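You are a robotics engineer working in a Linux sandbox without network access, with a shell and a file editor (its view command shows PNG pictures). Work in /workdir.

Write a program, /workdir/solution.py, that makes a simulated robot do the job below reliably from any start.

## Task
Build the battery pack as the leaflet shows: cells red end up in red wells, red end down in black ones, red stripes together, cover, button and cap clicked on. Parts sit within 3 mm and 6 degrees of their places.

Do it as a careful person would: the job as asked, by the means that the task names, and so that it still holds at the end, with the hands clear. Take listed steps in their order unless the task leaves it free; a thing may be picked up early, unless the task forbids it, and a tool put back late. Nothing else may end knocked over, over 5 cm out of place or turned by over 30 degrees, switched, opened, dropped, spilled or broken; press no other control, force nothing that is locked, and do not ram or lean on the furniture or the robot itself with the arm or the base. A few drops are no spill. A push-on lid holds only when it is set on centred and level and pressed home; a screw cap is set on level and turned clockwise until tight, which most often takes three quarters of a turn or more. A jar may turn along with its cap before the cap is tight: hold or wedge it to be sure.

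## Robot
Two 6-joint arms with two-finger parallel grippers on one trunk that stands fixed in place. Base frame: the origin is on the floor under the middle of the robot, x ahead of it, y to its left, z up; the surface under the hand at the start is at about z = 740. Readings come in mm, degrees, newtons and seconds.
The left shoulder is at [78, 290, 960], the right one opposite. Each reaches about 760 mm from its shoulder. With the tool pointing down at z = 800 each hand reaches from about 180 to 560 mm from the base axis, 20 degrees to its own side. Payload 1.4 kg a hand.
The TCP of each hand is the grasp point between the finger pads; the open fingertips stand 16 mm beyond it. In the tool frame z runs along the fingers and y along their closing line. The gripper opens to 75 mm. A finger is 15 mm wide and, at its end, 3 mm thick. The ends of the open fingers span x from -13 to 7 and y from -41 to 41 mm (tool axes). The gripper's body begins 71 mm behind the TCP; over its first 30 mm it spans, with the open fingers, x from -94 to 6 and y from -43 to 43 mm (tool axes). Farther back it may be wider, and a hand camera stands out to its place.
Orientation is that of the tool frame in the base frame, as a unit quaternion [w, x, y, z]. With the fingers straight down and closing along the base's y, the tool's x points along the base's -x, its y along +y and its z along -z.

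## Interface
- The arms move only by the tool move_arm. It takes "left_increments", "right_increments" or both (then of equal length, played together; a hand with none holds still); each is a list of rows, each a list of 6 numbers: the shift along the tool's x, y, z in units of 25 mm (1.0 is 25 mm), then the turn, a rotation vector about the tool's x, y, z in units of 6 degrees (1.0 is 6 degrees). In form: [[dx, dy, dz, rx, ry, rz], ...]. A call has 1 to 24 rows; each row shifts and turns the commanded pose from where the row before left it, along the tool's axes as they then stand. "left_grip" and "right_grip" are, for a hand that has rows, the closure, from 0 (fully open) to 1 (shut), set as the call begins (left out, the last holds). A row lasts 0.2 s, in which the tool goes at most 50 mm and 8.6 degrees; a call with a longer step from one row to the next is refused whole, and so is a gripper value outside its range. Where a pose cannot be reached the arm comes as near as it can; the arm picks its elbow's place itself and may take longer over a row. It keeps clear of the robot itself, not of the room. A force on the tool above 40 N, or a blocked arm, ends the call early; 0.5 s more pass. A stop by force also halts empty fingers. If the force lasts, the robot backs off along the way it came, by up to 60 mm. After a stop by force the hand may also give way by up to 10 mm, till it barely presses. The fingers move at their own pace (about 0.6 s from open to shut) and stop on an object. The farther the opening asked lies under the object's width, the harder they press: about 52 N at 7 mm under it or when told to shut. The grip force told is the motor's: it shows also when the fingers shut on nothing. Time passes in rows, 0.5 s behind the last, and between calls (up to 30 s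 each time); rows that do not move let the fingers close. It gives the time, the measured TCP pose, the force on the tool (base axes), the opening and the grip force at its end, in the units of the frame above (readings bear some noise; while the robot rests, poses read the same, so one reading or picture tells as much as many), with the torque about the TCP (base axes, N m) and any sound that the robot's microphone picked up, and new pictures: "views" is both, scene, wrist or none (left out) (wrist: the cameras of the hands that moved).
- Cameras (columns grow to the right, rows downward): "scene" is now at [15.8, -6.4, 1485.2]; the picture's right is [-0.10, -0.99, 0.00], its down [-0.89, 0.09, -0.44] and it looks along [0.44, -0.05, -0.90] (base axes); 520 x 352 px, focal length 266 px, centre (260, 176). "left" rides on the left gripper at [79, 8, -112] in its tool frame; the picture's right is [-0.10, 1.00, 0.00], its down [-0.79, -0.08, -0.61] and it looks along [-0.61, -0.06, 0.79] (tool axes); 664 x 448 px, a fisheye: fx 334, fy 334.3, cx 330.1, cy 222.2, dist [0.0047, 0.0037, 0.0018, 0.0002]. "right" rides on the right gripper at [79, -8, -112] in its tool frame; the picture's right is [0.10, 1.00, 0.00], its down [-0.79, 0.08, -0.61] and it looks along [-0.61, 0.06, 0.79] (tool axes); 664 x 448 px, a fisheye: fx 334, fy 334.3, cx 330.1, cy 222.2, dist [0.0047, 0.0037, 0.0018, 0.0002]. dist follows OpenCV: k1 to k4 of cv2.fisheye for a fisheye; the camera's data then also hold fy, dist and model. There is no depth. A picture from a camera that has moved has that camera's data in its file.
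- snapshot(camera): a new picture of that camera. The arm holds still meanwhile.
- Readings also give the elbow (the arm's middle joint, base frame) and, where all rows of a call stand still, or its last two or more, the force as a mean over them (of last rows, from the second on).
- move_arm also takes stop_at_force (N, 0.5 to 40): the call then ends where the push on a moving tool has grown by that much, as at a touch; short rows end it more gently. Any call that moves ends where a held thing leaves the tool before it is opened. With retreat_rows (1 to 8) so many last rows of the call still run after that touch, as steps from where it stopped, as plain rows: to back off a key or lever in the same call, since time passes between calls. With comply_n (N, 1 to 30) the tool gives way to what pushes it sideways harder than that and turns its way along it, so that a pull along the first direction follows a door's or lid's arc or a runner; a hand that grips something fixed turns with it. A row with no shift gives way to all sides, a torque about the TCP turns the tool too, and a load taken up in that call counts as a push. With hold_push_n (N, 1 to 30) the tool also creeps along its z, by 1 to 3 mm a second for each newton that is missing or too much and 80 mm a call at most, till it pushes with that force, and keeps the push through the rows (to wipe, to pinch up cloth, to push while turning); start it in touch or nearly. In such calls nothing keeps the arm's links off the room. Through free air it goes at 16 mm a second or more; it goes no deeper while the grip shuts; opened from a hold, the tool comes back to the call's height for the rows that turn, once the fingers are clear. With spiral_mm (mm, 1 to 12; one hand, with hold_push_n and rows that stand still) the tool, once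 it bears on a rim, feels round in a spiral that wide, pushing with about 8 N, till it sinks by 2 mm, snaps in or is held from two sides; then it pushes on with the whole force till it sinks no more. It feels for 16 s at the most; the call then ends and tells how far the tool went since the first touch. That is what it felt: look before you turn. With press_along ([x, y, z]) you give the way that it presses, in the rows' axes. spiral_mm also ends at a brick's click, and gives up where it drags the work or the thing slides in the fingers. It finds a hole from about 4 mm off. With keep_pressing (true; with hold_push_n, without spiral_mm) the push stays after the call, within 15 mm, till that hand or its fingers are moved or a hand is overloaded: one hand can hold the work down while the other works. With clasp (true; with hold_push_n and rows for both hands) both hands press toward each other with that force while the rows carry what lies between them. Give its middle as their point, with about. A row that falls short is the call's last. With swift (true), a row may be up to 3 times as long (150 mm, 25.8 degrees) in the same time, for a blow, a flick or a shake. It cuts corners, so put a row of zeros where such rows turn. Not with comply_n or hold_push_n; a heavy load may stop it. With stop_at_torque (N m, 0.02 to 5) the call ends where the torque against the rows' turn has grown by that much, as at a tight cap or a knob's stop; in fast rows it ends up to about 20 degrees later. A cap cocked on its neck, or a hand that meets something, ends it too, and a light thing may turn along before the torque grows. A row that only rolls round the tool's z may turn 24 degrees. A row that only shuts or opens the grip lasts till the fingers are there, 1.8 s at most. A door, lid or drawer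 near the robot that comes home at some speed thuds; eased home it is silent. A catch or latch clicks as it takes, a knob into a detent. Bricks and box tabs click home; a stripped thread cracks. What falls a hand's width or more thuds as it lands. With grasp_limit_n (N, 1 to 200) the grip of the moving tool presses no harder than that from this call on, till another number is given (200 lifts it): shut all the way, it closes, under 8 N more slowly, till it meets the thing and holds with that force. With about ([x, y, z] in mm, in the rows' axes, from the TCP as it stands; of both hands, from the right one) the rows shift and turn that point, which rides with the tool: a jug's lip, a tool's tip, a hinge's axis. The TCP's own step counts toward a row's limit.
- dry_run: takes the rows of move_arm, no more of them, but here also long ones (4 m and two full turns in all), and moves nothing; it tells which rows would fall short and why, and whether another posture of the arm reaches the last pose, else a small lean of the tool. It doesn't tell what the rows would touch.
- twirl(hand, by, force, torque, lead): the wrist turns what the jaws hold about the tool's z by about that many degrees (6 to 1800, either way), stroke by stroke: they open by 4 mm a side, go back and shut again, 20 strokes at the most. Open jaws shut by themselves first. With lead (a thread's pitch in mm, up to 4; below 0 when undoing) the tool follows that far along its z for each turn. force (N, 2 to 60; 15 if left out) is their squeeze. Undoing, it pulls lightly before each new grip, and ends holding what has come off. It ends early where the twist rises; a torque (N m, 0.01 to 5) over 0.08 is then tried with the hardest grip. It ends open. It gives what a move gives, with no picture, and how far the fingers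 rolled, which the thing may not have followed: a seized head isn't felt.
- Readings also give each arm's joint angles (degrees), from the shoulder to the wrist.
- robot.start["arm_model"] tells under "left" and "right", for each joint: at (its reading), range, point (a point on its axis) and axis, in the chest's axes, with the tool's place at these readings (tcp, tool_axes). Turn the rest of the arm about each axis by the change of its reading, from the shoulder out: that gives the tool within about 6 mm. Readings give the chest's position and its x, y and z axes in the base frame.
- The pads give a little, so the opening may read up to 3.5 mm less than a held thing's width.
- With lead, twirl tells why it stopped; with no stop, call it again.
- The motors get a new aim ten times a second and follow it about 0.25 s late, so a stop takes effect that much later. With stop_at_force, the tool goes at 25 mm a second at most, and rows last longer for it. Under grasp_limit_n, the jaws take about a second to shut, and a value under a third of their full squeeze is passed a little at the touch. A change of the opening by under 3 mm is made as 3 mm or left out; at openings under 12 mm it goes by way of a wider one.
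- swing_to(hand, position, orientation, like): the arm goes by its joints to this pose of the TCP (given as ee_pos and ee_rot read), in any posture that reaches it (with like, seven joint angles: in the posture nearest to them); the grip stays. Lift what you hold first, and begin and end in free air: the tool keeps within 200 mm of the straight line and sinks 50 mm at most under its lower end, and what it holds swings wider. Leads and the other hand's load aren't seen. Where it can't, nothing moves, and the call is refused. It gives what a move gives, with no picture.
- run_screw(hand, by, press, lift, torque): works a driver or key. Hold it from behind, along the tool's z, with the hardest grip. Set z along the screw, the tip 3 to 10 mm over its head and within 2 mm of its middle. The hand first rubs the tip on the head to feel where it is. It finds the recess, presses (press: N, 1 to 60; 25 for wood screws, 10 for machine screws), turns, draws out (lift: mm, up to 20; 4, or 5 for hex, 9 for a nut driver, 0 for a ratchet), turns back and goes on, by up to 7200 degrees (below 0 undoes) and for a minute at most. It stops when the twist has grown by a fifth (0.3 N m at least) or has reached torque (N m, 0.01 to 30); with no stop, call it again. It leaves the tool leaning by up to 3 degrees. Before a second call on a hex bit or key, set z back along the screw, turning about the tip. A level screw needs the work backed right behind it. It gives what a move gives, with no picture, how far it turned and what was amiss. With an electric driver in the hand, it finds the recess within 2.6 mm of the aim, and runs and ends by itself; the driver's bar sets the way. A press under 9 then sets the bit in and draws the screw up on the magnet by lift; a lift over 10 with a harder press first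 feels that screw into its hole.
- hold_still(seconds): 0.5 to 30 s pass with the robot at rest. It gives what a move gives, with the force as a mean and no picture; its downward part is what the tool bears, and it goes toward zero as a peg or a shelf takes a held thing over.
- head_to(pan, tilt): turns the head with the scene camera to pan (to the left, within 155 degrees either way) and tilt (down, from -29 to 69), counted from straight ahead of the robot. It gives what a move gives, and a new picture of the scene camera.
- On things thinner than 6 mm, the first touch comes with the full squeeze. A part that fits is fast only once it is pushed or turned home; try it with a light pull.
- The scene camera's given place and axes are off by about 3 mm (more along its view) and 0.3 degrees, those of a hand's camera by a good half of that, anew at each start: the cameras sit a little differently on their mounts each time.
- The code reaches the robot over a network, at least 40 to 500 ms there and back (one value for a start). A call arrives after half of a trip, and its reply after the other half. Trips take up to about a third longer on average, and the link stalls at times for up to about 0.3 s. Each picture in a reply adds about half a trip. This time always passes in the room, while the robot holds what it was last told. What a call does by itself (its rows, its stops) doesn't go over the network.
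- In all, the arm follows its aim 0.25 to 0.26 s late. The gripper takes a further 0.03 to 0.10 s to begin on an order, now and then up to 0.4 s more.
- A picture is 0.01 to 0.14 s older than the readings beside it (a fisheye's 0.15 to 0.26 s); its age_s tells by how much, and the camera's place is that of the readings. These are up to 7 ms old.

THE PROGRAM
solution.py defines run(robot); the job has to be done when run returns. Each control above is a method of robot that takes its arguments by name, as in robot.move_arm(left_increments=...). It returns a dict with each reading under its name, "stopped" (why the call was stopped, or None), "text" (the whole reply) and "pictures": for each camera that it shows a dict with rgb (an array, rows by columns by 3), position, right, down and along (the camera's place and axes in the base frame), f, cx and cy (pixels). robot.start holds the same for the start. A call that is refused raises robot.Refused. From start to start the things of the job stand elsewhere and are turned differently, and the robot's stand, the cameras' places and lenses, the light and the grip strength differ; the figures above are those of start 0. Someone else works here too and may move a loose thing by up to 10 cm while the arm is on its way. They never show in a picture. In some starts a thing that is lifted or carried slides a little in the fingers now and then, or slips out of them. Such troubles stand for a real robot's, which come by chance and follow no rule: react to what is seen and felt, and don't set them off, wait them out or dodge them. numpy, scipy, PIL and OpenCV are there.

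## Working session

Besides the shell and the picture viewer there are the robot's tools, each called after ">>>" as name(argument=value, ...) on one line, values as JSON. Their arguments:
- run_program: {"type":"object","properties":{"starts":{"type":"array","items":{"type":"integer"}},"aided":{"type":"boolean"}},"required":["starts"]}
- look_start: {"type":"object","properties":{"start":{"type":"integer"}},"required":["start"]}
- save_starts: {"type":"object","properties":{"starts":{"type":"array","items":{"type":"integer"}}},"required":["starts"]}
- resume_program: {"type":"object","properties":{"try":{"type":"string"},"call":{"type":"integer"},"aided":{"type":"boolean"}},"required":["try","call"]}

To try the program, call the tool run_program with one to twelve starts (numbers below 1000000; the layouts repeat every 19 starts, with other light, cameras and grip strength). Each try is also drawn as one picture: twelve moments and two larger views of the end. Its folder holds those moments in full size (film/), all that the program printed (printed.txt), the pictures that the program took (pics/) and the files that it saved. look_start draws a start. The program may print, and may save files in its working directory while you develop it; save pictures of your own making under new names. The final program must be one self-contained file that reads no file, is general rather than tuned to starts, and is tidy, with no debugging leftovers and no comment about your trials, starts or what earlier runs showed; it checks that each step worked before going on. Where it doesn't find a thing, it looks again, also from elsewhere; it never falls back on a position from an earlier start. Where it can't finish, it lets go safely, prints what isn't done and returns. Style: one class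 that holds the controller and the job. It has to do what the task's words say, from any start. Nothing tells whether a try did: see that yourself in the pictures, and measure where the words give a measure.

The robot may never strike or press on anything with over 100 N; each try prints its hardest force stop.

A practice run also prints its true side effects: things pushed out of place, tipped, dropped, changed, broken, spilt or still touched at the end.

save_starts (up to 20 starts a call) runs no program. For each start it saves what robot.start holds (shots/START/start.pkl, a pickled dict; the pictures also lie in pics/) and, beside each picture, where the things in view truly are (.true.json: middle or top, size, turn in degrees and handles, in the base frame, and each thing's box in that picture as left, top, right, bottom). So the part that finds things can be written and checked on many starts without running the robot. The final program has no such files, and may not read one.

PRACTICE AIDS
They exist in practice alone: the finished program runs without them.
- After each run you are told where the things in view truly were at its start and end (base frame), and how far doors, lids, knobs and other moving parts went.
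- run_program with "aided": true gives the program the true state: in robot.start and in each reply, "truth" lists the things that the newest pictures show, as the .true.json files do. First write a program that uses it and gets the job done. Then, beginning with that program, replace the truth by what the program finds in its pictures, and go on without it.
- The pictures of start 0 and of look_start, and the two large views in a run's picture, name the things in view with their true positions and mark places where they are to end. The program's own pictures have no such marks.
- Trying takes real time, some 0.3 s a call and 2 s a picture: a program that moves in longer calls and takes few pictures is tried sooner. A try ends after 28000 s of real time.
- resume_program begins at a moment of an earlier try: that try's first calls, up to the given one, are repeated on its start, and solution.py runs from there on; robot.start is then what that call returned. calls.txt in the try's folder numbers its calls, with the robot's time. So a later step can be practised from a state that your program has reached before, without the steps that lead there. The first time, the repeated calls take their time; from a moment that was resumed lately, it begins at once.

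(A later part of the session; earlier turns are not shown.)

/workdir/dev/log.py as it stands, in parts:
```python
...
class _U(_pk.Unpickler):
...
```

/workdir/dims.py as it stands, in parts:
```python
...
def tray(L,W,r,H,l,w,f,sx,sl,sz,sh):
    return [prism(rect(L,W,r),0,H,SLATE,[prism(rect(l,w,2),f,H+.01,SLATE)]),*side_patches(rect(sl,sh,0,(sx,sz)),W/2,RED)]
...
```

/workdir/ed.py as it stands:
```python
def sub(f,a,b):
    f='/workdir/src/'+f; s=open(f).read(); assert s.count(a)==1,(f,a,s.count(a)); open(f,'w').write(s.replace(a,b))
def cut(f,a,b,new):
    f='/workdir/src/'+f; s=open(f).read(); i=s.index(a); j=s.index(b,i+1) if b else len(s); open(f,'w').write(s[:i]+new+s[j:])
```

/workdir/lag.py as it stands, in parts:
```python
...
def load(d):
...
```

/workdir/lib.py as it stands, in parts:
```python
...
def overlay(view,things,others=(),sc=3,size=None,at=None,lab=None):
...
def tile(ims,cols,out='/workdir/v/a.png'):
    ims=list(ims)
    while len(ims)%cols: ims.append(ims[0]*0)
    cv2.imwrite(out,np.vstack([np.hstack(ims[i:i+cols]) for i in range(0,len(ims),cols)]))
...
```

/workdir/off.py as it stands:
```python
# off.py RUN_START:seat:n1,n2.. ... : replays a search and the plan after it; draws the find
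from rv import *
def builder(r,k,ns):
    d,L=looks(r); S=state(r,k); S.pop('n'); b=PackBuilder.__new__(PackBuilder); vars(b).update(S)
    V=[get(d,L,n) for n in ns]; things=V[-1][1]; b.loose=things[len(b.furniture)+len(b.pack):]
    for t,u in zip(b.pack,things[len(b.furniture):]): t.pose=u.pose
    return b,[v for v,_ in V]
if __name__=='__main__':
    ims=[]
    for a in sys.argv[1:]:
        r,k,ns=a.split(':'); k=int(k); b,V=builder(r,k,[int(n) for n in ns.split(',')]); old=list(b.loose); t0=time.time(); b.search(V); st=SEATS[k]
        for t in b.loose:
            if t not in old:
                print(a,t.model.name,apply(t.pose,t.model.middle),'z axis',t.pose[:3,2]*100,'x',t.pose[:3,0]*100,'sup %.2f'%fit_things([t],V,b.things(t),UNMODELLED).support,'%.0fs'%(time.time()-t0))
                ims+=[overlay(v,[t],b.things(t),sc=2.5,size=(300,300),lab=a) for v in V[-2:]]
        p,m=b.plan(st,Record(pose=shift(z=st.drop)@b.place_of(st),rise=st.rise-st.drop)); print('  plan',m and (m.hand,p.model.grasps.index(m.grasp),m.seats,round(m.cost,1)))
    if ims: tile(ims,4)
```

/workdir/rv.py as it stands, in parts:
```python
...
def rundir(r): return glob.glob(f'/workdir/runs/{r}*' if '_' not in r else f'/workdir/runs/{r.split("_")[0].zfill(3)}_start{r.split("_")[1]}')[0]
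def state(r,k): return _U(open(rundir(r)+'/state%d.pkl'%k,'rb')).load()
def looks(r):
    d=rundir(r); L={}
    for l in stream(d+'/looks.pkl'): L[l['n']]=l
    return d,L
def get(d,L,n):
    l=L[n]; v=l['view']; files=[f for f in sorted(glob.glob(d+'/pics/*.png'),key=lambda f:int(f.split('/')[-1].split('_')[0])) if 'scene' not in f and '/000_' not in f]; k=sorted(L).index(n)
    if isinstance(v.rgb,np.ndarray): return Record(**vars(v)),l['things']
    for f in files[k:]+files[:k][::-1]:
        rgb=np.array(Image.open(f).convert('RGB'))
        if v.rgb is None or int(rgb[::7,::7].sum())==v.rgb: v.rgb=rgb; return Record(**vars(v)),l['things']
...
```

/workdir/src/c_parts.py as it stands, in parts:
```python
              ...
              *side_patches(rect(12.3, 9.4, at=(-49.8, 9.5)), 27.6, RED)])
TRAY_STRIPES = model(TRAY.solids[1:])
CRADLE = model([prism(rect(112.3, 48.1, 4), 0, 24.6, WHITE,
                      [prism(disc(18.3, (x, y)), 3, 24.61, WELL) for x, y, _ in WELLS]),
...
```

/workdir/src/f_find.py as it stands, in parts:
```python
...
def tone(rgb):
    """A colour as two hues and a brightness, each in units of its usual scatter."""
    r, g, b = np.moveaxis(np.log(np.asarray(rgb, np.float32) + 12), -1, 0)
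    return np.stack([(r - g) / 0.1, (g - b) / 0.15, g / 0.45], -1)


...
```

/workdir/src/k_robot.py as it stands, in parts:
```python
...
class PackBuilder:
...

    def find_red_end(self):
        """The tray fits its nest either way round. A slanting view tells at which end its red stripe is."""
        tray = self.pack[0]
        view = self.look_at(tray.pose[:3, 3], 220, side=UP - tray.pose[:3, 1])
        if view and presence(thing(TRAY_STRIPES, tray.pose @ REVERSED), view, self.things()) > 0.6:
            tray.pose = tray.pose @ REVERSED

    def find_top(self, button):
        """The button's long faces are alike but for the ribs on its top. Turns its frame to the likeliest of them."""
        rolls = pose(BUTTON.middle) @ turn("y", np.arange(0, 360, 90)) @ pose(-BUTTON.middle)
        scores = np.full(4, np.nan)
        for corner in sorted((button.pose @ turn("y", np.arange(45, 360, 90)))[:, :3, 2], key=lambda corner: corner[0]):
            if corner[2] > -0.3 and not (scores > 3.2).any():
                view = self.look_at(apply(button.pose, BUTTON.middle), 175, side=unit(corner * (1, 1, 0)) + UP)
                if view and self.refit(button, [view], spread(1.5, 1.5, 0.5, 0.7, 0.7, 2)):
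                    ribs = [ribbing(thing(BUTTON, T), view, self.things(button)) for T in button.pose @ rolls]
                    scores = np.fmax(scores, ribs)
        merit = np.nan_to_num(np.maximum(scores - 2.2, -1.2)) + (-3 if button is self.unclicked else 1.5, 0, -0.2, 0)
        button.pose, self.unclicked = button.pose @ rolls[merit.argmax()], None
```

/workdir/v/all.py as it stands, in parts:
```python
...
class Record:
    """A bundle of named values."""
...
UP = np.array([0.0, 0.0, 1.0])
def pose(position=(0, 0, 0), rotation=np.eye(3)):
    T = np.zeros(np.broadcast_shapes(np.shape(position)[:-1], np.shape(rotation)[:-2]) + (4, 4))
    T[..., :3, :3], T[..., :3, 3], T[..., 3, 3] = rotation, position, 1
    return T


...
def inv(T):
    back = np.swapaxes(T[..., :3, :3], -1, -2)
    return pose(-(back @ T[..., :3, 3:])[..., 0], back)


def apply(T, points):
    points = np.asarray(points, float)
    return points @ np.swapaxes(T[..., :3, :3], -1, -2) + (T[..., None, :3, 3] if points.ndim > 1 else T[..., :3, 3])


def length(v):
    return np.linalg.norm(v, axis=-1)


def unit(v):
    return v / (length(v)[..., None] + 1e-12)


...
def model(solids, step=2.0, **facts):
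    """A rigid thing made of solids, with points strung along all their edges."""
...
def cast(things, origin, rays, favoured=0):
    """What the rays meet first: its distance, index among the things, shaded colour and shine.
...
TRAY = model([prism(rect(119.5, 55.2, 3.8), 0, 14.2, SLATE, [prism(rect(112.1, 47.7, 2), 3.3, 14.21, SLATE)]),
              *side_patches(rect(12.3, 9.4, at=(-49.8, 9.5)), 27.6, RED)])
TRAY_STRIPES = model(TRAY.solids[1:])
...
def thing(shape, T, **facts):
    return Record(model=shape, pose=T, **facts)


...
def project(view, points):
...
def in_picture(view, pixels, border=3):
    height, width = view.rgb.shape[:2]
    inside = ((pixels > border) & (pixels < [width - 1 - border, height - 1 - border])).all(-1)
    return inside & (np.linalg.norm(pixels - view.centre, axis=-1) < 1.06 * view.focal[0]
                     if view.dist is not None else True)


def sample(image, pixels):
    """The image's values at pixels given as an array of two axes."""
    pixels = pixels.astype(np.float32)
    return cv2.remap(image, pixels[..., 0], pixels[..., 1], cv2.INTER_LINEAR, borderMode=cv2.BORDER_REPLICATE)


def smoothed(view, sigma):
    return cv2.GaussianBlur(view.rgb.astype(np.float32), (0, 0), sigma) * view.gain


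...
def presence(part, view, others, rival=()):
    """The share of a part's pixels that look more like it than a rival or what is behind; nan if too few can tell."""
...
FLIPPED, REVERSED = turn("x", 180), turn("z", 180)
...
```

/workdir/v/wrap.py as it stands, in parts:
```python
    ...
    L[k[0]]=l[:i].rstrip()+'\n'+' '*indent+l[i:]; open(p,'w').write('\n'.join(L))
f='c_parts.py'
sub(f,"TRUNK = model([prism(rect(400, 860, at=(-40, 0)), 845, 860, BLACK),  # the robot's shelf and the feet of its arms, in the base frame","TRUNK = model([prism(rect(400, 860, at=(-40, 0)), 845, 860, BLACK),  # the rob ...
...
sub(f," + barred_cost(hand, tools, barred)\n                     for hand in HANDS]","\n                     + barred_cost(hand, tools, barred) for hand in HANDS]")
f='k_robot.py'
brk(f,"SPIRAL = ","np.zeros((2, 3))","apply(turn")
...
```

```bash
cd /workdir && cat rv.py; cat t8.py; cat dev/log.py; cat dev/full.py; cat build.sh
```

```text
# viewing a run's looks: rv.py RUN n[:model][,scale] ...
from lib import *
exec(open('/workdir/dev/log.py').read())
from PIL import Image
def stream(f):
    out=[]
    with open(f,'rb') as h:
        while True:
            try: out.append(_U(h).load())
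            except EOFError: return out
def rundir(r): return glob.glob(f'/workdir/runs/{r}*' if '_' not in r else f'/workdir/runs/{r.split("_")[0].zfill(3)}_start{r.split("_")[1]}')[0]
def state(r,k): return _U(open(rundir(r)+'/state%d.pkl'%k,'rb')).load()
def looks(r):
    d=rundir(r); L={}
    for l in stream(d+'/looks.pkl'): L[l['n']]=l
    return d,L
def get(d,L,n):
    l=L[n]; v=l['view']; files=[f for f in sorted(glob.glob(d+'/pics/*.png'),key=lambda f:int(f.split('/')[-1].split('_')[0])) if 'scene' not in f and '/000_' not in f]; k=sorted(L).index(n)
    if isinstance(v.rgb,np.ndarray): return Record(**vars(v)),l['things']
    for f in files[k:]+files[:k][::-1]:
        rgb=np.array(Image.open(f).convert('RGB'))
        if v.rgb is None or int(rgb[::7,::7].sum())==v.rgb: v.rgb=rgb; return Record(**vars(v)),l['things']
if __name__=='__main__':
    d,L=looks(sys.argv[1]); ims=[]; sc=float(_os.environ.get('SC',2.2)); size=(int(_os.environ.get('W',620)),int(_os.environ.get('H',500)))
    for a in sys.argv[2:]:
        n=int(a.rstrip('r')); v,things=get(d,L,n); hand=v.blockers[:3]; held=v.blockers[3:]; v.blockers=hand
        parts=held+[t for t in things if hasattr(t.model,'name') or t.model is TRAY]
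        tool=hand[2].pose; at=apply(tool,(0,0,float(_os.environ.get('Z',35))))
        ims.append(overlay(v,[] if a.endswith('r') else parts,[t for t in things if t not in parts],sc=sc,size=size if sc>1 else None,at=at,lab=a))
    tile(ims,min(len(ims),int(_os.environ.get('C',3))))
# replays the first survey of runs against the program's later takes
from off import *
for r in sys.argv[1:]:
    d,L=looks(r); S=state(r,0); ns=[n for n in sorted(L) if n<=S['n']]; t0=time.time()
    S.pop('n'); b=PackBuilder.__new__(PackBuilder); vars(b).update(S); V=[get(d,L,n)[0] for n in ns]; old=b.loose; b.loose=[]
    G=PackBuilder.search.__globals__; f=G['find_parts']; rounds=[]
    def spy(w,*a,**k):
        x=f(w,*a,**k); rounds.append(('T' if k['thorough'] else '')+str(len(x))+(str([t.model.name for t in x]) if k['thorough'] else '')); return x
    G['find_parts']=spy; b.search(V); G['find_parts']=f; msg=[]
    for t in b.loose:
        e=min([length(apply(t.pose,t.model.middle)-apply(u.pose,u.model.middle)) for u in old if u.model is t.model] or [999])
        u=min([u for u in old if u.model is t.model] or [t],key=lambda u:length(apply(t.pose,t.model.middle)-apply(u.pose,u.model.middle)))
        a=angle_between(t.pose[:3,2],u.pose[:3,2]) if t.model is CELL else length(twist_between(t.pose,u.pose@t.model.turns)[:,3:]).min()
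        if a>8: msg.append('%s turned %.0f'%(t.model.name,a))
        if e>2: msg.append('%s %s z %s'%(t.model.name,apply(inv(b.bench.pose)@t.pose,t.model.middle),t.pose[:3,2]))
    print(r,len(b.loose),rounds,'%.0fs'%(time.time()-t0),msg,flush=True)


# ======== development harness ========
import pickle as _pk, time as _tm, traceback as _tb, io as _io, glob as _gl, os as _os
np.set_printoptions(suppress=True,precision=1,linewidth=220)
_MODELS={k:v for k,v in list(globals().items()) if isinstance(v,Record) and hasattr(v,'solids')}
_MODELS.update({'F%d'%k:v for k,v in FINGERS.items()}); _MODELS['TRAY_SEAT']=TRAY_SEAT
_MODELS.update({'S%d'%k:v for k,v in enumerate(SEATS)})
_NAME={id(v):k for k,v in _MODELS.items()}
class _P(_pk.Pickler):
    def persistent_id(s,o): return _NAME.get(id(o)) if isinstance(o,Record) else None
    def reducer_override(s,o): return (__import__('types').SimpleNamespace,(),vars(o)) if isinstance(o,Record) else NotImplemented
class _U(_pk.Unpickler):
    def persistent_load(s,k): return _MODELS[k]
    def find_class(s,m,n): return Record if n=='SimpleNamespace' else super().find_class(m,n)
def _dump(o,f,mode='wb'):
    with open(f,mode) as h: _P(h).dump(o)
class _Robot:
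    def __init__(s,r,n=0): s.r,s.n,s.start,s.Refused,s.last,s.truth=r,n,r.start,r.Refused,r.start,{}
    def __getattr__(s,name):
        def f(**k):
            out=getattr(s.r,name)(**k); s.n+=1
            if 'clock' in out: s.last=out
            if out.get('stopped'): _log('STOPPED',name,out['stopped'],'|',repr(out['text'][:200]))
            if 'out of reach' in out.get('text',''): _log('STOP SHORT',[l for l in out['text'].split(chr(10)) if 'out of reach' in l])
            if out.get('heard'): _log('SOUND',out['heard'])
            if 'truth' in out: s.truth=out['truth']
            return out
        return f
_LOG=None; _R=None
def _log(*a):
    print('%d %.0fs'%(_R.n,_R.last['clock']),*a,file=_LOG,flush=True)
def _instrument(b):
    G=globals(); fits=[]; last=[None]; pres=[np.nan]
    def wrap(name,after=None,before=None):
        if not hasattr(b,name): return
        f=getattr(b,name)
        def g(*a,**k):
            c=before(*a,**k) if before else None
            r=f(*a,**k)
            if after: after(r,c,*a,**k)
            return r
        setattr(b,name,g)
    def spy(name,then):
        f=G[name]
        def g(*a,**k):
            r=f(*a,**k); then(r,*a); return r
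        G[name]=g
    spy('find_camera',lambda r,*a:fits.append(r)); spy('fit_things',lambda r,*a:last.__setitem__(0,r)); spy('presence',lambda r,*a:pres.__setitem__(0,r))
    def said(s,*a): Exception.__init__(s,*a); _log('SETBACK',*a)
    Setback.__init__=said; Stuck.__init__=said
    def snap(view,tag,things):
        _dump(dict(n=view.n,hand=view.hand,tag=tag,view=Record(**{**vars(view),'rgb':int(view.rgb[::7,::7].sum())}),things=[thing(t.model,t.pose) for t in things],truth=_R.truth),'looks.pkl','ab')
    def look_after(v,c,hand):
        v.n,v.hand=_R.n,hand; arm=b.arms[hand]; f=fits[-1]; msg=''
        if arm.held: msg='held %.2f %s%s'%(last[0].support,twist_between(inv(arm.held.grasp.held),arm.held.in_tool),' SLID' if arm.held.gripped is arm.held.in_tool else '')
        _log('  look',hand[0],'%.2f/%d'%(f.support,f.count),'jump',twist_between(c[0],b.tool(hand))[:3],msg); snap(v,'look',b.things())
    look=b.look
    def guarded(hand):
        pic=b.reading['pictures'].get(hand); T=b.tool(hand); held=b.arms[hand].held
        try: return look(hand)
        except Setback:
            if pic:
                v=make_view(pic,T@b.arms[hand].mount); v.n,v.hand,v.blockers,v.gain=_R.n,hand,hand_things(T,b.opening(hand))+[thing(held.model,T@held.in_tool)],b.arms[hand].gain; snap(v,'lost',b.things())
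            raise
    b.look=guarded
    wrap('look',look_after,lambda hand:(b.tool(hand),_tm.process_time()))
    def refit_after(r,c,part,views,cov,*a):
        view=views[-1]
        _log('  refit',_NAME[id(part.model)],'%.2f/%d/%.2f'%(last[0].support,last[0].count,pres[0]),twist_between(c@pose(part.model.middle),last[0].pose@pose(part.model.middle)),'' if r else 'NOT SHOWN')
        snap(view,'refit',b.things(part)+[thing(part.model,last[0].pose)])
    wrap('refit',refit_after,lambda part,*a:part.pose)
    def force(hand): return np.array(b.reading[hand+'_ft_force']).round().astype(int)
    wrap('glide',lambda r,c,hand,*tools,**k:_log('  glide miss',twist_between(tools[-1],b.tool(hand))[:3],'F',force(hand)))
    wrap('push',lambda r,c,hand,f,*a,**k:_log('  push %.0f N moved'%length(f).max(),twist_between(c,b.tool(hand)),'F',force(hand)) if length(f).max()>0 else None,lambda hand,*a,**k:b.tool(hand))
    def lower_after(r,c,hand,seat,*a):
        T=b.tool(hand)@b.arms[hand].held.in_tool; _log(' lower',r,'height %.1f'%b.height_over(hand,seat),'off',apply(inv(b.pack[0].pose),apply(T,seat.part.middle))[:2]-apply(seat.place,seat.part.middle)[:2])
    wrap('lower',lower_after)
    def play_after(r,c,commands,*a,**k):
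        for h,q in commands.items(): _dump(dict(n=_R.n,hand=h,q0=c[h],rows=q,q1=b.joints(h),held=b.arms[h].held is not None),'plays.pkl','ab')
    wrap('play',play_after,lambda commands,*a,**k:{h:b.joints(h) for h in commands})
    wrap('set_jaws',lambda r,c,hand,o:_log('  jaws %.1f -> %.1f, %.0f N'%(o,b.reading[hand+'_width'],b.reading[hand+'_finger_force'])))
    wrap('travel',lambda r,c,hand,*a,**k:_log('  TRAVEL FAILED',hand) if not r else None)
    wrap('take',None,lambda part,m:_log('TAKE',part.model.name,m.hand,'grasp',part.model.grasps.index(m.grasp),'w',m.grasp.width,'skew',m.skew,'seats',m.seats,'cost %.1f'%m.cost,apply(inv(b.bench.pose),part.pose[:3,3])))
    wrap('set_down',None,lambda hand,left:_log('SET DOWN',apply(inv(b.bench.pose),left[:3,3]),left[2,:3]))
    spy('ribbing',lambda r,*a:_log('   ribs %.1f'%r) if r==r else None)
    wrap('find_top',lambda r,c,part:_log('TOP',part.pose[:3,2]))
    wrap('press_on',None,lambda part:_log('PRESS ON'))
    def sits_after(r,c,part,view):
        m=pose(part.model.middle); _log(' sits',r,twist_between(b.place_of(part.seat)@part.way_round@m,part.pose@m),'pack',np.array([presence(t,view,b.things(t)) for t in b.pack])*100//1)
    wrap('sits',sits_after)
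    wrap('insert',None,lambda seat,m:_log('INSERT',SEATS.index(seat)))
    wrap('search',lambda r,c,*a:_log('search: missing',[m.name for m in b.missing()],'cpu %.0f'%(_tm.process_time()-c)),lambda *a:_tm.process_time())
    def save(seat):
        _dump(dict(n=_R.n,**{k:v for k,v in vars(b).items() if not callable(v) and k not in ('robot','reading','survey')}),'state%d.pkl'%SEATS.index(seat))
        _log('== seat',SEATS.index(seat),seat.part.name)
    wrap('install',None,save); install=b.install
    def traced(seat):
        try: install(seat)
        except Stuck: raise
        except Exception: _log('Error',_tb.format_exc()); raise
    b.install=traced
def _begin(robot,state=None):
    global _LOG,_R
    _LOG=open('log.txt','w'); S=_U(open(state,'rb')).load() if state else None
    _R=_Robot(robot,S.pop('n') if S else 0)
    if S:
        b=PackBuilder.__new__(PackBuilder); b.robot,b.reading=_R,robot.start; b.unclicked=None; b.survey=[]; vars(b).update(S); [vars(a).setdefault('bias',np.zeros(3)) for a in b.arms.values()]
    else: b=PackBuilder(_R)
    _instrument(b); return b
def _report(b):
    _log('END with',len(b.pack)-1,'parts, cpu %.0f'%_tm.process_time()); print('END with',len(b.pack)-1)
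def run(robot):
    b=_begin(robot)
    try: b.build()
    except Exception: _log(_tb.format_exc()); print(_tb.format_exc()[-600:])
    _report(b)
#!/bin/bash
# usage: build.sh [dev files...]  -> solution.py
cd /workdir; cat src/*.py "$@" > solution.py; python -m py_compile solution.py && wc -l solution.py
```

```bash
cd /workdir && cat > t14.py <<'EOF'
from rv import *
for s in (0,1,2,9,14,18):
    d=rundir('30_%d'%s); S=_U(open(d+'/sv.pkl','rb')).load()
    V,things=S['survey'],S['things']; tray=[t for t in things if t.model is TRAY][0]
    others=[t for t in things]
    T=tray.pose  # pose as left by test (reversed)
    a=[presence(thing(TRAY_STRIPES,T),v,others) for v in V]
    tray.pose=T@REVERSED
    b=[presence(thing(TRAY_STRIPES,T),v,others) for v in V]
    tray.pose=T
    c=[presence(thing(TRAY_STRIPES,T@REVERSED),v,others) for v in V]
    print(s,T[:3,0].round(2),'\n',np.round(np.array(b)*100),'\n',np.round(np.array(c)*100))
EOF
python t14.py
```

```text
Traceback (most recent call last):
  File "/workdir/t14.py", line 3, in <module>
    d=rundir('30_%d'%s); S=_U(open(d+'/sv.pkl','rb')).load()
                           ^^
NameError: name '_U' is not defined
```

```bash
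cd /workdir && sed -i 's/^from rv import \*/from rv import *\nfrom rv import _U/' t14.py && python t14.py
```

```text
0 [-0.  1.  0.] 
 [nan nan nan nan nan nan nan nan nan nan nan nan nan nan] 
 [nan nan nan nan nan nan nan nan nan nan nan nan nan nan]
1 [-0.  1. -0.] 
 [nan nan nan nan nan nan nan nan nan nan nan nan nan nan] 
 [nan nan nan nan nan nan nan nan nan nan nan nan nan nan]
2 [-0.  1. -0.] 
 [nan nan nan nan nan nan nan nan nan nan nan nan nan nan] 
 [nan nan nan nan nan nan nan nan nan nan nan nan nan nan]
9 [-0.  1. -0.] 
 [nan nan nan nan nan nan nan nan nan nan nan nan nan nan] 
 [nan nan nan nan nan nan nan nan nan nan nan nan nan nan]
14 [0. 1. 0.] 
 [nan nan nan nan nan nan nan nan nan nan nan nan nan nan] 
 [nan nan nan nan nan nan nan nan nan nan nan nan nan nan]
18 [-0.  1. -0.] 
 [nan nan nan nan nan nan nan nan nan nan nan nan nan nan] 
 [nan nan nan nan nan nan nan nan nan nan nan nan nan nan]
```

```bash
cd /workdir && cat src/b_solid.py
```

```text
# ---------------------------------------------------------------- solid models

SIDE_LIGHT = np.array([0.58, 0.54, 0.45])  # on an upright face, as a share of the light on a level one


def rect(long, wide, radius=0.0, at=(0, 0)):
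    """A rectangle's outline, anticlockwise, with rounded corners if a radius is given."""
    angles = np.radians([0, 22.5, 45, 67.5, 90] if radius else [0])
    return np.array([(at[0] + sx * (long / 2 - radius) + radius * np.cos(a + k * np.pi / 2),
                      at[1] + sy * (wide / 2 - radius) + radius * np.sin(a + k * np.pi / 2))
                     for k, (sx, sy) in enumerate([(1, 1), (-1, 1), (-1, -1), (1, -1)]) for a in angles])


def disc(diameter, at=(0, 0), sides=20):
    angles = np.arange(sides) * 2 * np.pi / sides
    return np.c_[np.cos(angles), np.sin(angles)] * diameter / (1 + np.cos(np.pi / sides)) + at


def loft(low, high, colour, holes=(), shiny=False):
    """The convex solid between two outlines of equally many points, less its convex holes."""
    n, corners = len(low), np.vstack([low, high])
    middle = corners.mean(0)
    low_next, high_next = np.roll(low, -1, 0), np.roll(high, -1, 0)
    normals = np.vstack([np.cross(high_next - low, high - low_next),
                         np.cross(low - middle, low_next - middle).sum(0),
                         np.cross(high - middle, high_next - middle).sum(0)])
    on_face = np.vstack([low, low[0], high[0]])
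    normals = unit(normals) * np.sign(((on_face - middle) * normals).sum(1))[:, None]
    side = np.arange(n)
    return Record(normals=normals, offsets=(corners @ normals.T).max(0), corners=corners, middle=middle,
                  radius=np.linalg.norm(corners - middle, axis=1).max(), colour=np.array(colour, float),
                  holes=holes, shiny=shiny, painted=False,
                  starts=np.vstack([low, high, low]), ends=np.vstack([low_next, high_next, high]),
                  faces=np.c_[np.r_[side, side, side], np.r_[[n] * n, [n + 1] * n, (side - 1) % n]])


def prism(outline, z0, z1, colour, holes=(), shiny=False, frame=np.eye(4)):
    low, high = (apply(frame, np.c_[outline, np.full(len(outline), z)]) for z in (z0, z1))
    return loft(low, high, colour, holes, shiny)


def patch(outline, z, colour, shiny=False, frame=np.eye(4)):
    """A mark painted on a face."""
    mark = prism(outline, z - 0.05, z + 0.05, colour, shiny=shiny, frame=frame)
    top = slice(len(outline), 2 * len(outline))
    mark.starts, mark.ends, mark.faces, mark.painted = mark.starts[top], mark.ends[top], mark.faces[top], True
    return mark


def side_patches(outline, half_width, colour):
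    """The same mark on both long sides; the outline is given in x and z."""
    return [patch(outline * [1, s], half_width, colour, frame=turn("x", 90 * s)) for s in (1, -1)]


def model(solids, step=2.0, **facts):
    """A rigid thing made of solids, with points strung along all their edges."""
    columns = []
    for solid in solids:
        for piece in (solid, *solid.holes):
            along = piece.ends - piece.starts
            counts = np.ceil(np.linalg.norm(along, axis=1) / step - 0.377).astype(int)
            edge = np.repeat(np.arange(len(counts)), counts)
            share = np.concatenate([(np.arange(n) + 0.5) / max(n, 1) for n in counts])
            columns.append((piece.starts[edge] + along[edge] * share[:, None], unit(along)[edge],
                            piece.normals[piece.faces[edge]], np.full(len(edge), piece is not solid)))
    points, tangents, normals, hollow = (np.concatenate(c) for c in zip(*columns))
    corners = np.vstack([s.corners for s in solids])
    low, high = corners.min(0), corners.max(0)
    return Record(solids=solids, points=points, tangents=tangents, normals=normals, hollow=hollow,
                  corners=corners, low=low, high=high, middle=(low + high) / 2,
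                  radius=np.linalg.norm(high - low) / 2, **facts)


def near_ray(origin, rays, middle, radius):
    way = middle - origin
    reach = way @ way - radius ** 2
    return np.flatnonzero(rays @ way > np.sqrt(reach)) if reach > 0 else np.arange(len(rays))


def crossing(solid, origin, rays):
    """Where rays enter and leave a convex solid, and by which faces."""
    slope = rays @ solid.normals.T
    slope[slope == 0] = 1e-12
    t = (solid.offsets - solid.normals @ origin) / slope
    entering, leaving = np.where(slope < 0, t, -np.inf), np.where(slope > 0, t, np.inf)
    face_in, face_out, rows = entering.argmax(1), leaving.argmin(1), np.arange(len(rays))
    return entering[rows, face_in], leaving[rows, face_out], face_in, face_out


def cast(things, origin, rays, favoured=0):
    """What the rays meet first: its distance, index among the things, shaded colour and shine.

    The first so many things are favoured: they show even where they sink a little into the others.
    """
    n = len(rays)
    hit = Record(depth=np.full(n, np.inf), thing=np.full(n, -1), colour=np.full((n, 3), 90.0),
                 shiny=np.zeros(n, bool))
    for index, thing in enumerate(things):
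        near = near_ray(origin, rays, apply(thing.pose, thing.model.middle), thing.model.radius)
        if not len(near):
            continue
        start, local = apply(inv(thing.pose), origin), rays[near] @ thing.pose[:3, :3]
        slack = 4.0 * (index >= favoured) * (hit.thing >= 0) * (hit.thing < favoured)
        for solid in thing.model.solids:
            k = near_ray(start, local, solid.middle, solid.radius)
            if not len(k):
                continue
            t, end, face, _ = crossing(solid, start, local[k])
            keep = (t < end) & (t > 0) & (t < hit.depth[near[k]])
            k, t, end = k[keep], t[keep], end[keep]
            normal, colour = solid.normals[face[keep]], np.tile(solid.colour, (len(k), 1))
            for hole in solid.holes:
                h = near_ray(start, local[k], hole.middle, hole.radius)
                t0, t1, _, face = crossing(hole, start, local[k[h]])
                inside = (t0 <= t[h] + 0.5) & (t[h] < t1) & (t0 < t1)
                h = h[inside]
                t[h], normal[h], colour[h] = t1[inside], -hole.normals[face[inside]], hole.colour
            keep = (t < end) & (t < hit.depth[near[k]] - slack[near[k]])
            k = near[k[keep]]
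            sky = np.clip(normal[keep] @ thing.pose[2, :3], -0.3, 1)[:, None]
            hit.depth[k], hit.thing[k], hit.shiny[k] = t[keep], index, solid.shiny
            hit.colour[k] = colour[keep] * (sky + (1 - sky) * SIDE_LIGHT)
    return hit
```

```bash
cd /workdir && cat > t15.py <<'EOF'
from rv import *
from rv import _U
s=0
d=rundir('30_%d'%s); S=_U(open(d+'/sv.pkl','rb')).load()
V,things=S['survey'],S['things']; tray=[t for t in things if t.model is TRAY][0]
ims=[]
for k,v in enumerate(V):
    print(k,apply(inv(tray.pose),v.pose[:3,3]),project(v,tray.pose[:3,3]))
    if in_picture(v,project(v,tray.pose[:3,3])): ims.append(overlay(Record(**vars(v)),[],[],sc=2.5,size=(400,260),at=tray.pose[:3,3],lab=str(k)))
tile(ims,3)
EOF
python t15.py
```

```text
0 [ 98.  150.1 290.2] [318.  171.9]
1 [124.8 197.6 297.9] [342.2 283. ]
2 [287.1 199.3 299.2] [178.1 306.8]
3 [425.2 164.2 297.4] [ 20.5 200.9]
4 [376.4  32.8 288.5] [ 15.7 112.1]
5 [241.9  21.8 287.1] [106.1 112.1]
6 [101.8  64.4 268.3] [246.8  65.1]
7 [-80.6  98.9 304.2] [358.9 195.6]
8 [-123.   200.3  297.6] [344.8 282. ]
9 [-278.8  198.5  298. ] [547.9 243.7]
10 [-415.6  160.7  299.9] [660.9 138.9]
11 [-366.1   31.3  288.4] [652.1  69.8]
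12 [-230.    22.1  287.6] [558.9  82.8]
13 [-79.5  20.1 288.2] [409.3  55. ]
```

View /workdir/v/a.png

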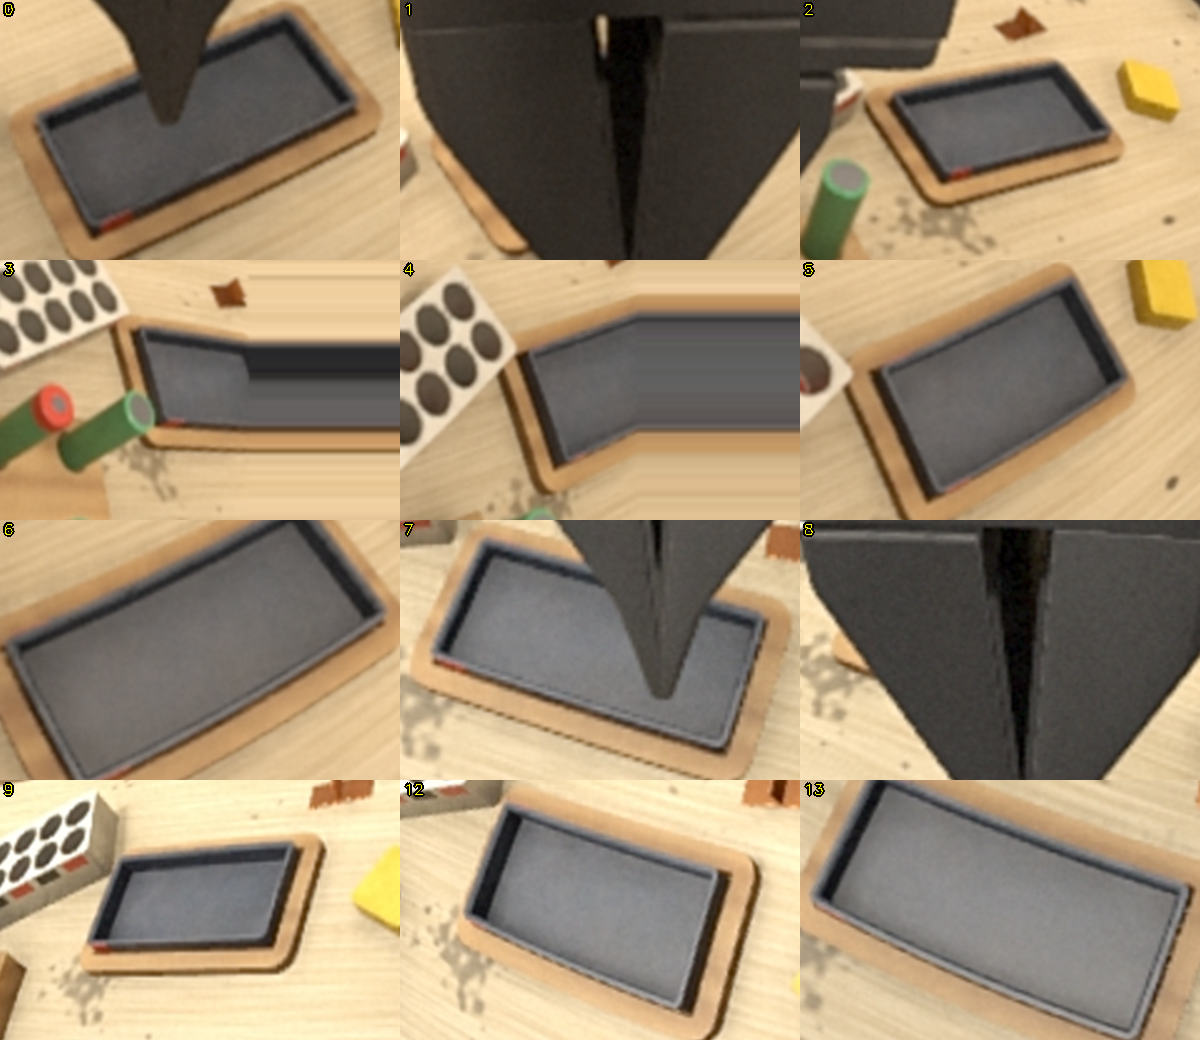

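```bash
cd /workdir && sed -n 150,306p src/f_find.py && cat lib.py && cat ed.py
```

```text
    rest, size = pose(-(low + high) / 2) @ rest, high - low
    filled = Record(**{**vars(shape), "solids": [Record(**{**vars(s), "holes": ()}) for s in shape.solids]})
    step, columns = np.sqrt((size[0] * size[1] + 2 * size[2] * size[:2].sum()) / 150), []
    for normal in np.vstack([np.eye(3), -np.eye(3)[:2]]):
        counts = np.where(normal == 0, np.ceil(size / step), 1).astype(int)
        grid = (np.indices(counts).reshape(3, -1).T + 0.5) / counts * size - size / 2
        rays = unit(grid - 3000 * normal)
        outer, inner = (cast([thing(m, rest)], 3000 * normal, rays) for m in (filled, shape))
        k = np.flatnonzero(inner.thing == 0)
        area = np.prod((size / counts)[normal == 0])
        columns.append((3000 * normal + rays[k] * outer.depth[k, None], np.tile(area * normal, (len(k), 1)),
                        tone(inner.colour[k]), inner.shiny[k]))
    points, normals, tones, shiny = (np.concatenate(c) for c in zip(*columns))
    alike, share, main = mismatch(tones[:, None], tones) < 0.7, length(normals) * (0.4 + (normals[:, 2] > 0)), []
    share /= share.sum()
    while (alike @ share).max() > 0.15:
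        main.append((alike @ share).argmax())
        share[alike[main[-1]]] = 0
    return Record(rest=rest, size=size, points=points, normals=normals, tones=tones, shiny=shiny, main=main)


def colour_gain(surface, poses, evidences):
    """By how much a part at each of the poses would explain the pictures better, and the area of it in sight."""
    points, gain, area = apply(poses, surface.points), 0, 0
    for evidence in evidences:
        seen, misfit, in_sight = read_off(evidence, points)
        toward = unit(apply(inv(poses), evidence.view.pose[:3, 3]))
        weight = np.maximum(toward @ surface.normals.T, 0) * in_sight / len(evidences)
        gain += (weight * np.clip(misfit - mismatch(seen, surface.tones, surface.shiny), -3, 3)).sum(1)
        area += weight.sum(1)
    return gain, area


def likely_spots(surfaces, evidences, bench, count, lifts):
    """Where on the table top, or at these heights over it, the pictures show a part's colours."""
    floor = apply(bench, np.dstack([TABLE_TOP, np.zeros(TABLE_TOP.shape[:2])]))
    floor[..., 2] = level_at(bench, floor)
    floors = floor + np.multiply.outer(lifts, UP)[:, None, None]
    scores = np.zeros(floors.shape[:3])
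    for floor, score in zip(floors, scores):
        for surface in surfaces[::2]:
            points, total, weight = floor + UP * (surface.size[2] / 2 + surface.points[:, 2].mean()), 0, 0.3
            for evidence in evidences:
                seen, misfit, in_sight = read_off(evidence, points)
                share = in_sight * (300 / length(points - evidence.view.pose[:3, 3])).clip(0, 1) ** 4
                fit = np.min([mismatch(seen, surface.tones[k], surface.shiny[k]) for k in surface.main], 0)
                total, weight = total + share * np.clip(misfit - fit, -2, 3), weight + share
            score[:] = np.maximum(score, cv2.GaussianBlur(total / weight, (0, 0), surface.size[:2].min() / 20))
    spots = []
    while len(spots) < count and scores.max() > 0.25:
        spots.append(floors[np.unravel_index(scores.argmax(), scores.shape)])
        scores[length(floors - spots[-1]) < max(17, 0.55 * surfaces[0].size[:2].max())] = 0
    return spots


def colour_guess(shape, surface, spot, evidences, bench, aloft):
    """The pose near a spot at which a part's colours best explain the pictures. Unless aloft, it starts out at rest."""
    rng, reach, count = np.random.default_rng(0), 0.2 * surface.size[:2].max(), 400 if aloft else 120
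    best = pose(spot + UP * surface.size[2] / 2) @ turn("z", np.arange(0, 360, 15))
    first_rounds = zip((1, 0.7, 0.5, 0.3), aloft * np.array([3.5, 3, 2.2, 1.5]))
    for shrink, free in (*first_rounds, (0.3, 1), (0.2, 0.7), (0.13, 0.45), (0.08, 0.3), (0.05, 0.2)):
        sigmas = [reach * shrink, reach * shrink, 4 * free, 9 * free, 9 * free, 20 * shrink]
        twists = rng.standard_normal((count, 6)) * sigmas
        poses = moved(best[np.arange(count) % len(best)], twists)
        poses[::4] = poses[::4] @ turn("z", 90 * rng.integers(1, 4, count // 4))
        if not free:
            poses = settled(pose(poses[:, :3, 3]) @ turn("z", heading(poses[:, :3, 0])), surface.size, bench)
        poses = np.vstack([poses, best[:3]]) if shrink < 1 else poses
        gain, area = colour_gain(surface, poses, evidences)
        order = np.argsort(-gain * (0.97 + 0.03 * (poses[:, 2, 2] > 0.9999)))[:int(3 + 12 * shrink)]
        best = poses[order]
    return thing(shape, best[0] @ surface.rest, gain=gain[order[0]], area=area[order[0]],
                 views=[e.view for e in evidences])


def nearest_evidence(evidences, point, count=5):
    """The pictures that show a point from nearest by."""
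    around = point + np.array([[(0, 0, 0), (15, 0, 0), (-15, 0, 0), (0, 15, 0), (0, -15, 0)]])
    showing = [e for e in evidences if read_off(e, around)[2].mean() > 0.5]
    return sorted(showing, key=lambda e: length(e.view.pose[:3, 3] - point))[:count]


def overlap(a, b):
    """Whether two things would have to share room."""
    return any(distance_to(apply(s.pose, 0.7 * s.model.points[::3] + 0.3 * s.model.middle), [t], 5).min() < -1
               or length(apply(s.pose, s.model.middle) - apply(t.pose, t.model.middle)) < 12
               for s, t in ((a, b), (b, a)))


def resting_pose(shape, T, views, known, bench):
    """A loose part's pose by its edges. It lies level on the board or the table unless they clearly say otherwise."""
    free = fit_things([thing(shape, T)], views, known, spread(3, 3, 3, 5, 5, 5), True, (4, 3))
    middle, axes = apply(free.pose, shape.middle), np.vstack([free.pose[:3, :3].T, -free.pose[:3, :3].T])
    top = axes[axes[:, 2].argmax()]
    tilt = angle_between(top, UP)
    T = moved(free.pose @ pose(shape.middle), np.r_[0, 0, 0, unit(np.cross(top, UP)) * tilt]) @ pose(-shape.middle)
    T[2, 3] += level_at(bench, middle) - apply(T, shape.corners)[:, 2].min()
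    level = fit_things([thing(shape, T)], views, known, spread(2, 2, 0.4, 0.1, 0.1, 4), True, (4, 3))
    return level if level.support > free.support - 0.04 * (tilt < 8) else free


def is_sound(part, views, things):
    """Whether a part's colours show, and it rests on the other things without sinking into them."""
    inner = 0.8 * part.model.points + 0.2 * part.model.middle
    gap, inner_gap = (distance_to(apply(part.pose, points), things, 10, False) for points in (part.model.points, inner))
    return gap.min() < 5 and np.mean(inner_gap < -1.5) < 0.08 and not mean_presence(part, views, things) < 0.6


def find_parts(wanted, views, known, bench, thorough=False):
    """Looks for parts all over the table top; if thorough, in odd poses and on top of other things, too.

    wanted lists one model for each part.
    """
    evidences, guesses, found = [unexplained(view, known) for view in views], [], []

    def refine(guess):
        fit = max((resting_pose(guess.model, guess.pose @ T, guess.views[:4], known + found, bench)
                   for T in guess.model.lookalikes), key=lambda fit: fit.support)
        usual = any(fit.pose[2, :3] @ rest[2, :3] > 0.95 for rest in guess.model.rests)
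        guess.pose, guess.gain = fit.pose, guess.gain * fit.support ** 3 * (1.3 if usual else 1)
        clear = fit.support > (0.56 if thorough else 0.62) and fit.count > 40
        return clear and is_sound(guess, guess.views[:3], [*known, *found, thing(FIXTURES, bench)])

    for shape in {id(shape): shape for shape in wanted}.values():
        count = sum(w is shape for w in wanted)
        surfaces = [skin(shape, rest) for rest in shape.rests + shape.odd_rests * thorough]
        for aloft in (False, True)[:1 + thorough]:
            lifts = np.arange(10, 115, 17) if aloft else np.zeros(1)
            spots = likely_spots(surfaces, evidences, bench, count + 4, lifts)
            sights = [(spot, nearest_evidence(evidences, spot + UP * shape.high[2] * 0.7)) for spot in spots]
            for surface in surfaces:
                some = [colour_guess(shape, surface, spot, near, bench, aloft) for spot, near in sights if near]
                some = sorted((guess for guess in some if guess.gain > 0.4 * guess.area), key=lambda guess: -guess.gain)
                guesses += filter(refine, some[:count + 2]) if thorough else some
    for guess in sorted(guesses, key=lambda guess: -guess.gain):
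        missing = sum(w is guess.model for w in wanted) - sum(t.model is guess.model for t in found)
        if missing and not any(overlap(guess, t) for t in found) and refine(guess):
            found.append(thing(guess.model, guess.pose))
    return found


def ribbing(button, view, others):
    """How strongly ribs show on the button's top, in percent of its brightness; nan unless seen across them."""
    face, across = button.pose @ shift(z=BUTTON.high[2]), np.arange(-7, 7.1, 0.25)
    points, eye = apply(face, np.stack(np.meshgrid(across, np.arange(-8.0, 9), 0), -1)[:, :, 0]), view.pose[:3, 3]
    hidden = cast([button, *others, *view.blockers], eye, unit(points[::4].reshape(-1, 3) - eye)).thing != 0
    hidden = np.pad(hidden.reshape(-1, len(across)).any(0), 5, constant_values=True)
    clear = np.convolve(hidden, np.ones(11), "valid") == 0
    pixels, toward = project(view, points), unit(apply(inv(face), eye))
    if toward[2] < 0.35 or abs(toward[0]) < 0.55 or clear.sum() < 26 or not in_picture(view, pixels).all():
        return np.nan
    profile = np.log(sample(view.rgb[..., :2].sum(-1, np.float32), pixels) + 20).mean(0)
    phase = 2 * np.pi * across / RIB_PITCH
    terms = np.c_[np.sin(phase), np.cos(phase), np.vander(across, clear.sum() // 11)]
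    return 100 * length(np.linalg.lstsq(terms[clear], profile[clear], rcond=None)[0][:2])


import glob,pickle,time,sys
exec(compile(''.join(open(f).read() for f in sorted(glob.glob('/workdir/src/*.py'))),'/workdir/v/all.py','exec'))
open('/workdir/v/all.py','w').write(''.join(open(f).read() for f in sorted(glob.glob('/workdir/src/*.py'))))
from truth import truth,nest
np.set_printoptions(suppress=True,precision=1,linewidth=200)
def overlay(view,things,others=(),sc=3,size=None,at=None,lab=None):
    im=cv2.resize((255*(view.rgb[...,::-1]/255.)**.75).astype('u1'),None,fx=sc,fy=sc,interpolation=cv2.INTER_CUBIC)
    if len(things):
        e=expected_edges(view,things,others,most=3000)
        for p in e.pixels: cv2.circle(im,tuple(np.round(((p+.5)*sc-.5)*4).astype(int)),3,(255,0,255),-1,cv2.LINE_AA,2)
    if size:
        c=(project(view,apply(things[0].pose,things[0].model.middle) if at is None else np.array(at,float))*sc).astype(int)
        im=cv2.getRectSubPix(im,size,(float(c[0]),float(c[1])))
    im=im[::-1,::-1].copy() if view.dist is not None else im
    if lab is not None: cv2.putText(im,str(lab),(3,14),0,.5,(0,0,0),3); cv2.putText(im,str(lab),(3,14),0,.5,(0,255,255))
    return im
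def tile(ims,cols,out='/workdir/v/a.png'):
    ims=list(ims)
    while len(ims)%cols: ims.append(ims[0]*0)
    cv2.imwrite(out,np.vstack([np.hstack(ims[i:i+cols]) for i in range(0,len(ims),cols)]))
def survey_data(s):
    D=pickle.load(open(glob.glob(f'/workdir/runs/0{"09" if s<10 else "10"}_start{s}/survey.pkl')[0],'rb'))
    for v in D['V']: v.blockers=hand_things(v.tool,v.opening)
    D['scene'].blockers=[]
    D['fix']=D['bench']@inv(shift(*nest(s),752)@turn('z',-90))   # true frame -> frame of the run
    return D
def sub(f,a,b):
    f='/workdir/src/'+f; s=open(f).read(); assert s.count(a)==1,(f,a,s.count(a)); open(f,'w').write(s.replace(a,b))
def cut(f,a,b,new):
    f='/workdir/src/'+f; s=open(f).read(); i=s.index(a); j=s.index(b,i+1) if b else len(s); open(f,'w').write(s[:i]+new+s[j:])
```

```bash
cd /workdir && python - <<'EOF'
from ed import *
sub('c_parts.py',"TRAY_STRIPES = model(TRAY.solids[1:])\n","")
cut('k_robot.py',"    def find_red_end(self):","    def find_top",'''    def find_red_end(self):
        """The tray fits its nest either way round. The pictures of the bench tell at which end its red stripes are."""
        tray = self.pack[0]
        own, other = (redness(thing(TRAY, T), self.survey, self.things(tray)) for T in (tray.pose, tray.pose @ REVERSED))
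        tray.pose = tray.pose @ REVERSED if other > own else tray.pose

''')
sub('f_find.py',"def ribbing(button, view, others):",'''def redness(tray, views, others):
    """How red the pictures are where the tray's stripes should show, the more slanting ones counting more."""
    spots, total, weight = apply(tray.pose, [stripe.middle + UP for stripe in TRAY.solids[1:]]), 0, 0.1
    for view in views:
        sights, pixels = spots - view.pose[:3, 3], project(view, spots)
        depth = cast([tray, *others, *view.blockers], view.pose[:3, 3], unit(sights)).depth
        share = (unit(sights) @ tray.pose[:3, 1]) ** 2 * (depth > length(sights) - 1) * in_picture(view, pixels)
        total, weight = total + share @ tone(sample(smoothed(view, 0.6), pixels[None]))[0, :, 0], weight + share.sum()
    return total / weight


def ribbing(button, view, others):''')
EOF
cat > t14.py <<'EOF'
from rv import *
from rv import _U
for s in (0,1,2,9,14,18):
    d=rundir('30_%d'%s); S=_U(open(d+'/sv.pkl','rb')).load()
    V,things=S['survey'],S['things']; tray=[t for t in things if t.model is TRAY][0]
    others=[t for t in things if t is not tray]
    print(s,['%.1f'%redness(thing(TRAY,T),V,others) for T in (tray.pose@REVERSED,tray.pose)])
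for r in sorted(glob.glob('runs/02[69]_start*')):
    r=r.split('/')[1]; r='%d_%s'%(int(r[:3]),r.split('start')[1])
    d,L=looks(r); S=state(r,0); ns=[n for n in sorted(L) if n<=S['n']]
    V=[get(d,L,n)[0] for n in ns]; tray=S['pack'][0]; others=S['furniture']+S['loose']
    print(r,len(V),['%.1f'%redness(thing(TRAY,T),V,others) for T in (tray.pose,tray.pose@REVERSED)],flush=True)
EOF
./build.sh; python t14.py
```

```text
2092 solution.py
0 ['6.6', '1.8']
1 ['6.8', '1.8']
2 ['8.2', '1.3']
9 ['8.9', '1.9']
14 ['8.9', '1.6']
18 ['6.7', '1.8']
26_58 14 ['7.0', '1.6']
26_59 14 ['8.0', '3.1']
26_60 14 ['6.9', '1.8']
26_62 14 ['7.2', '1.8']
26_63 14 ['7.5', '1.7']
26_65 14 ['6.0', '1.6']
26_66 14 ['8.9', '1.5']
26_68 14 ['7.9', '2.1']
26_70 14 ['6.4', '1.8']
26_71 14 ['8.6', '1.3']
26_72 14 ['7.5', '1.7']
26_75 14 ['7.3', '1.4']
29_102 14 ['6.5', '1.5']
29_104 14 ['9.0', '1.7']
29_105 14 ['5.9', '1.7']
29_107 14 ['5.7', '1.9']
29_109 14 ['8.7', '1.7']
29_111 14 ['6.6', '1.5']
29_112 14 ['7.4', '2.1']
29_113 14 ['6.9', '1.9']
29_95 14 ['6.8', '1.5']
29_96 14 ['6.9', '2.0']
29_97 14 ['8.7', '1.0']
29_99 14 ['6.3', '1.6']
```

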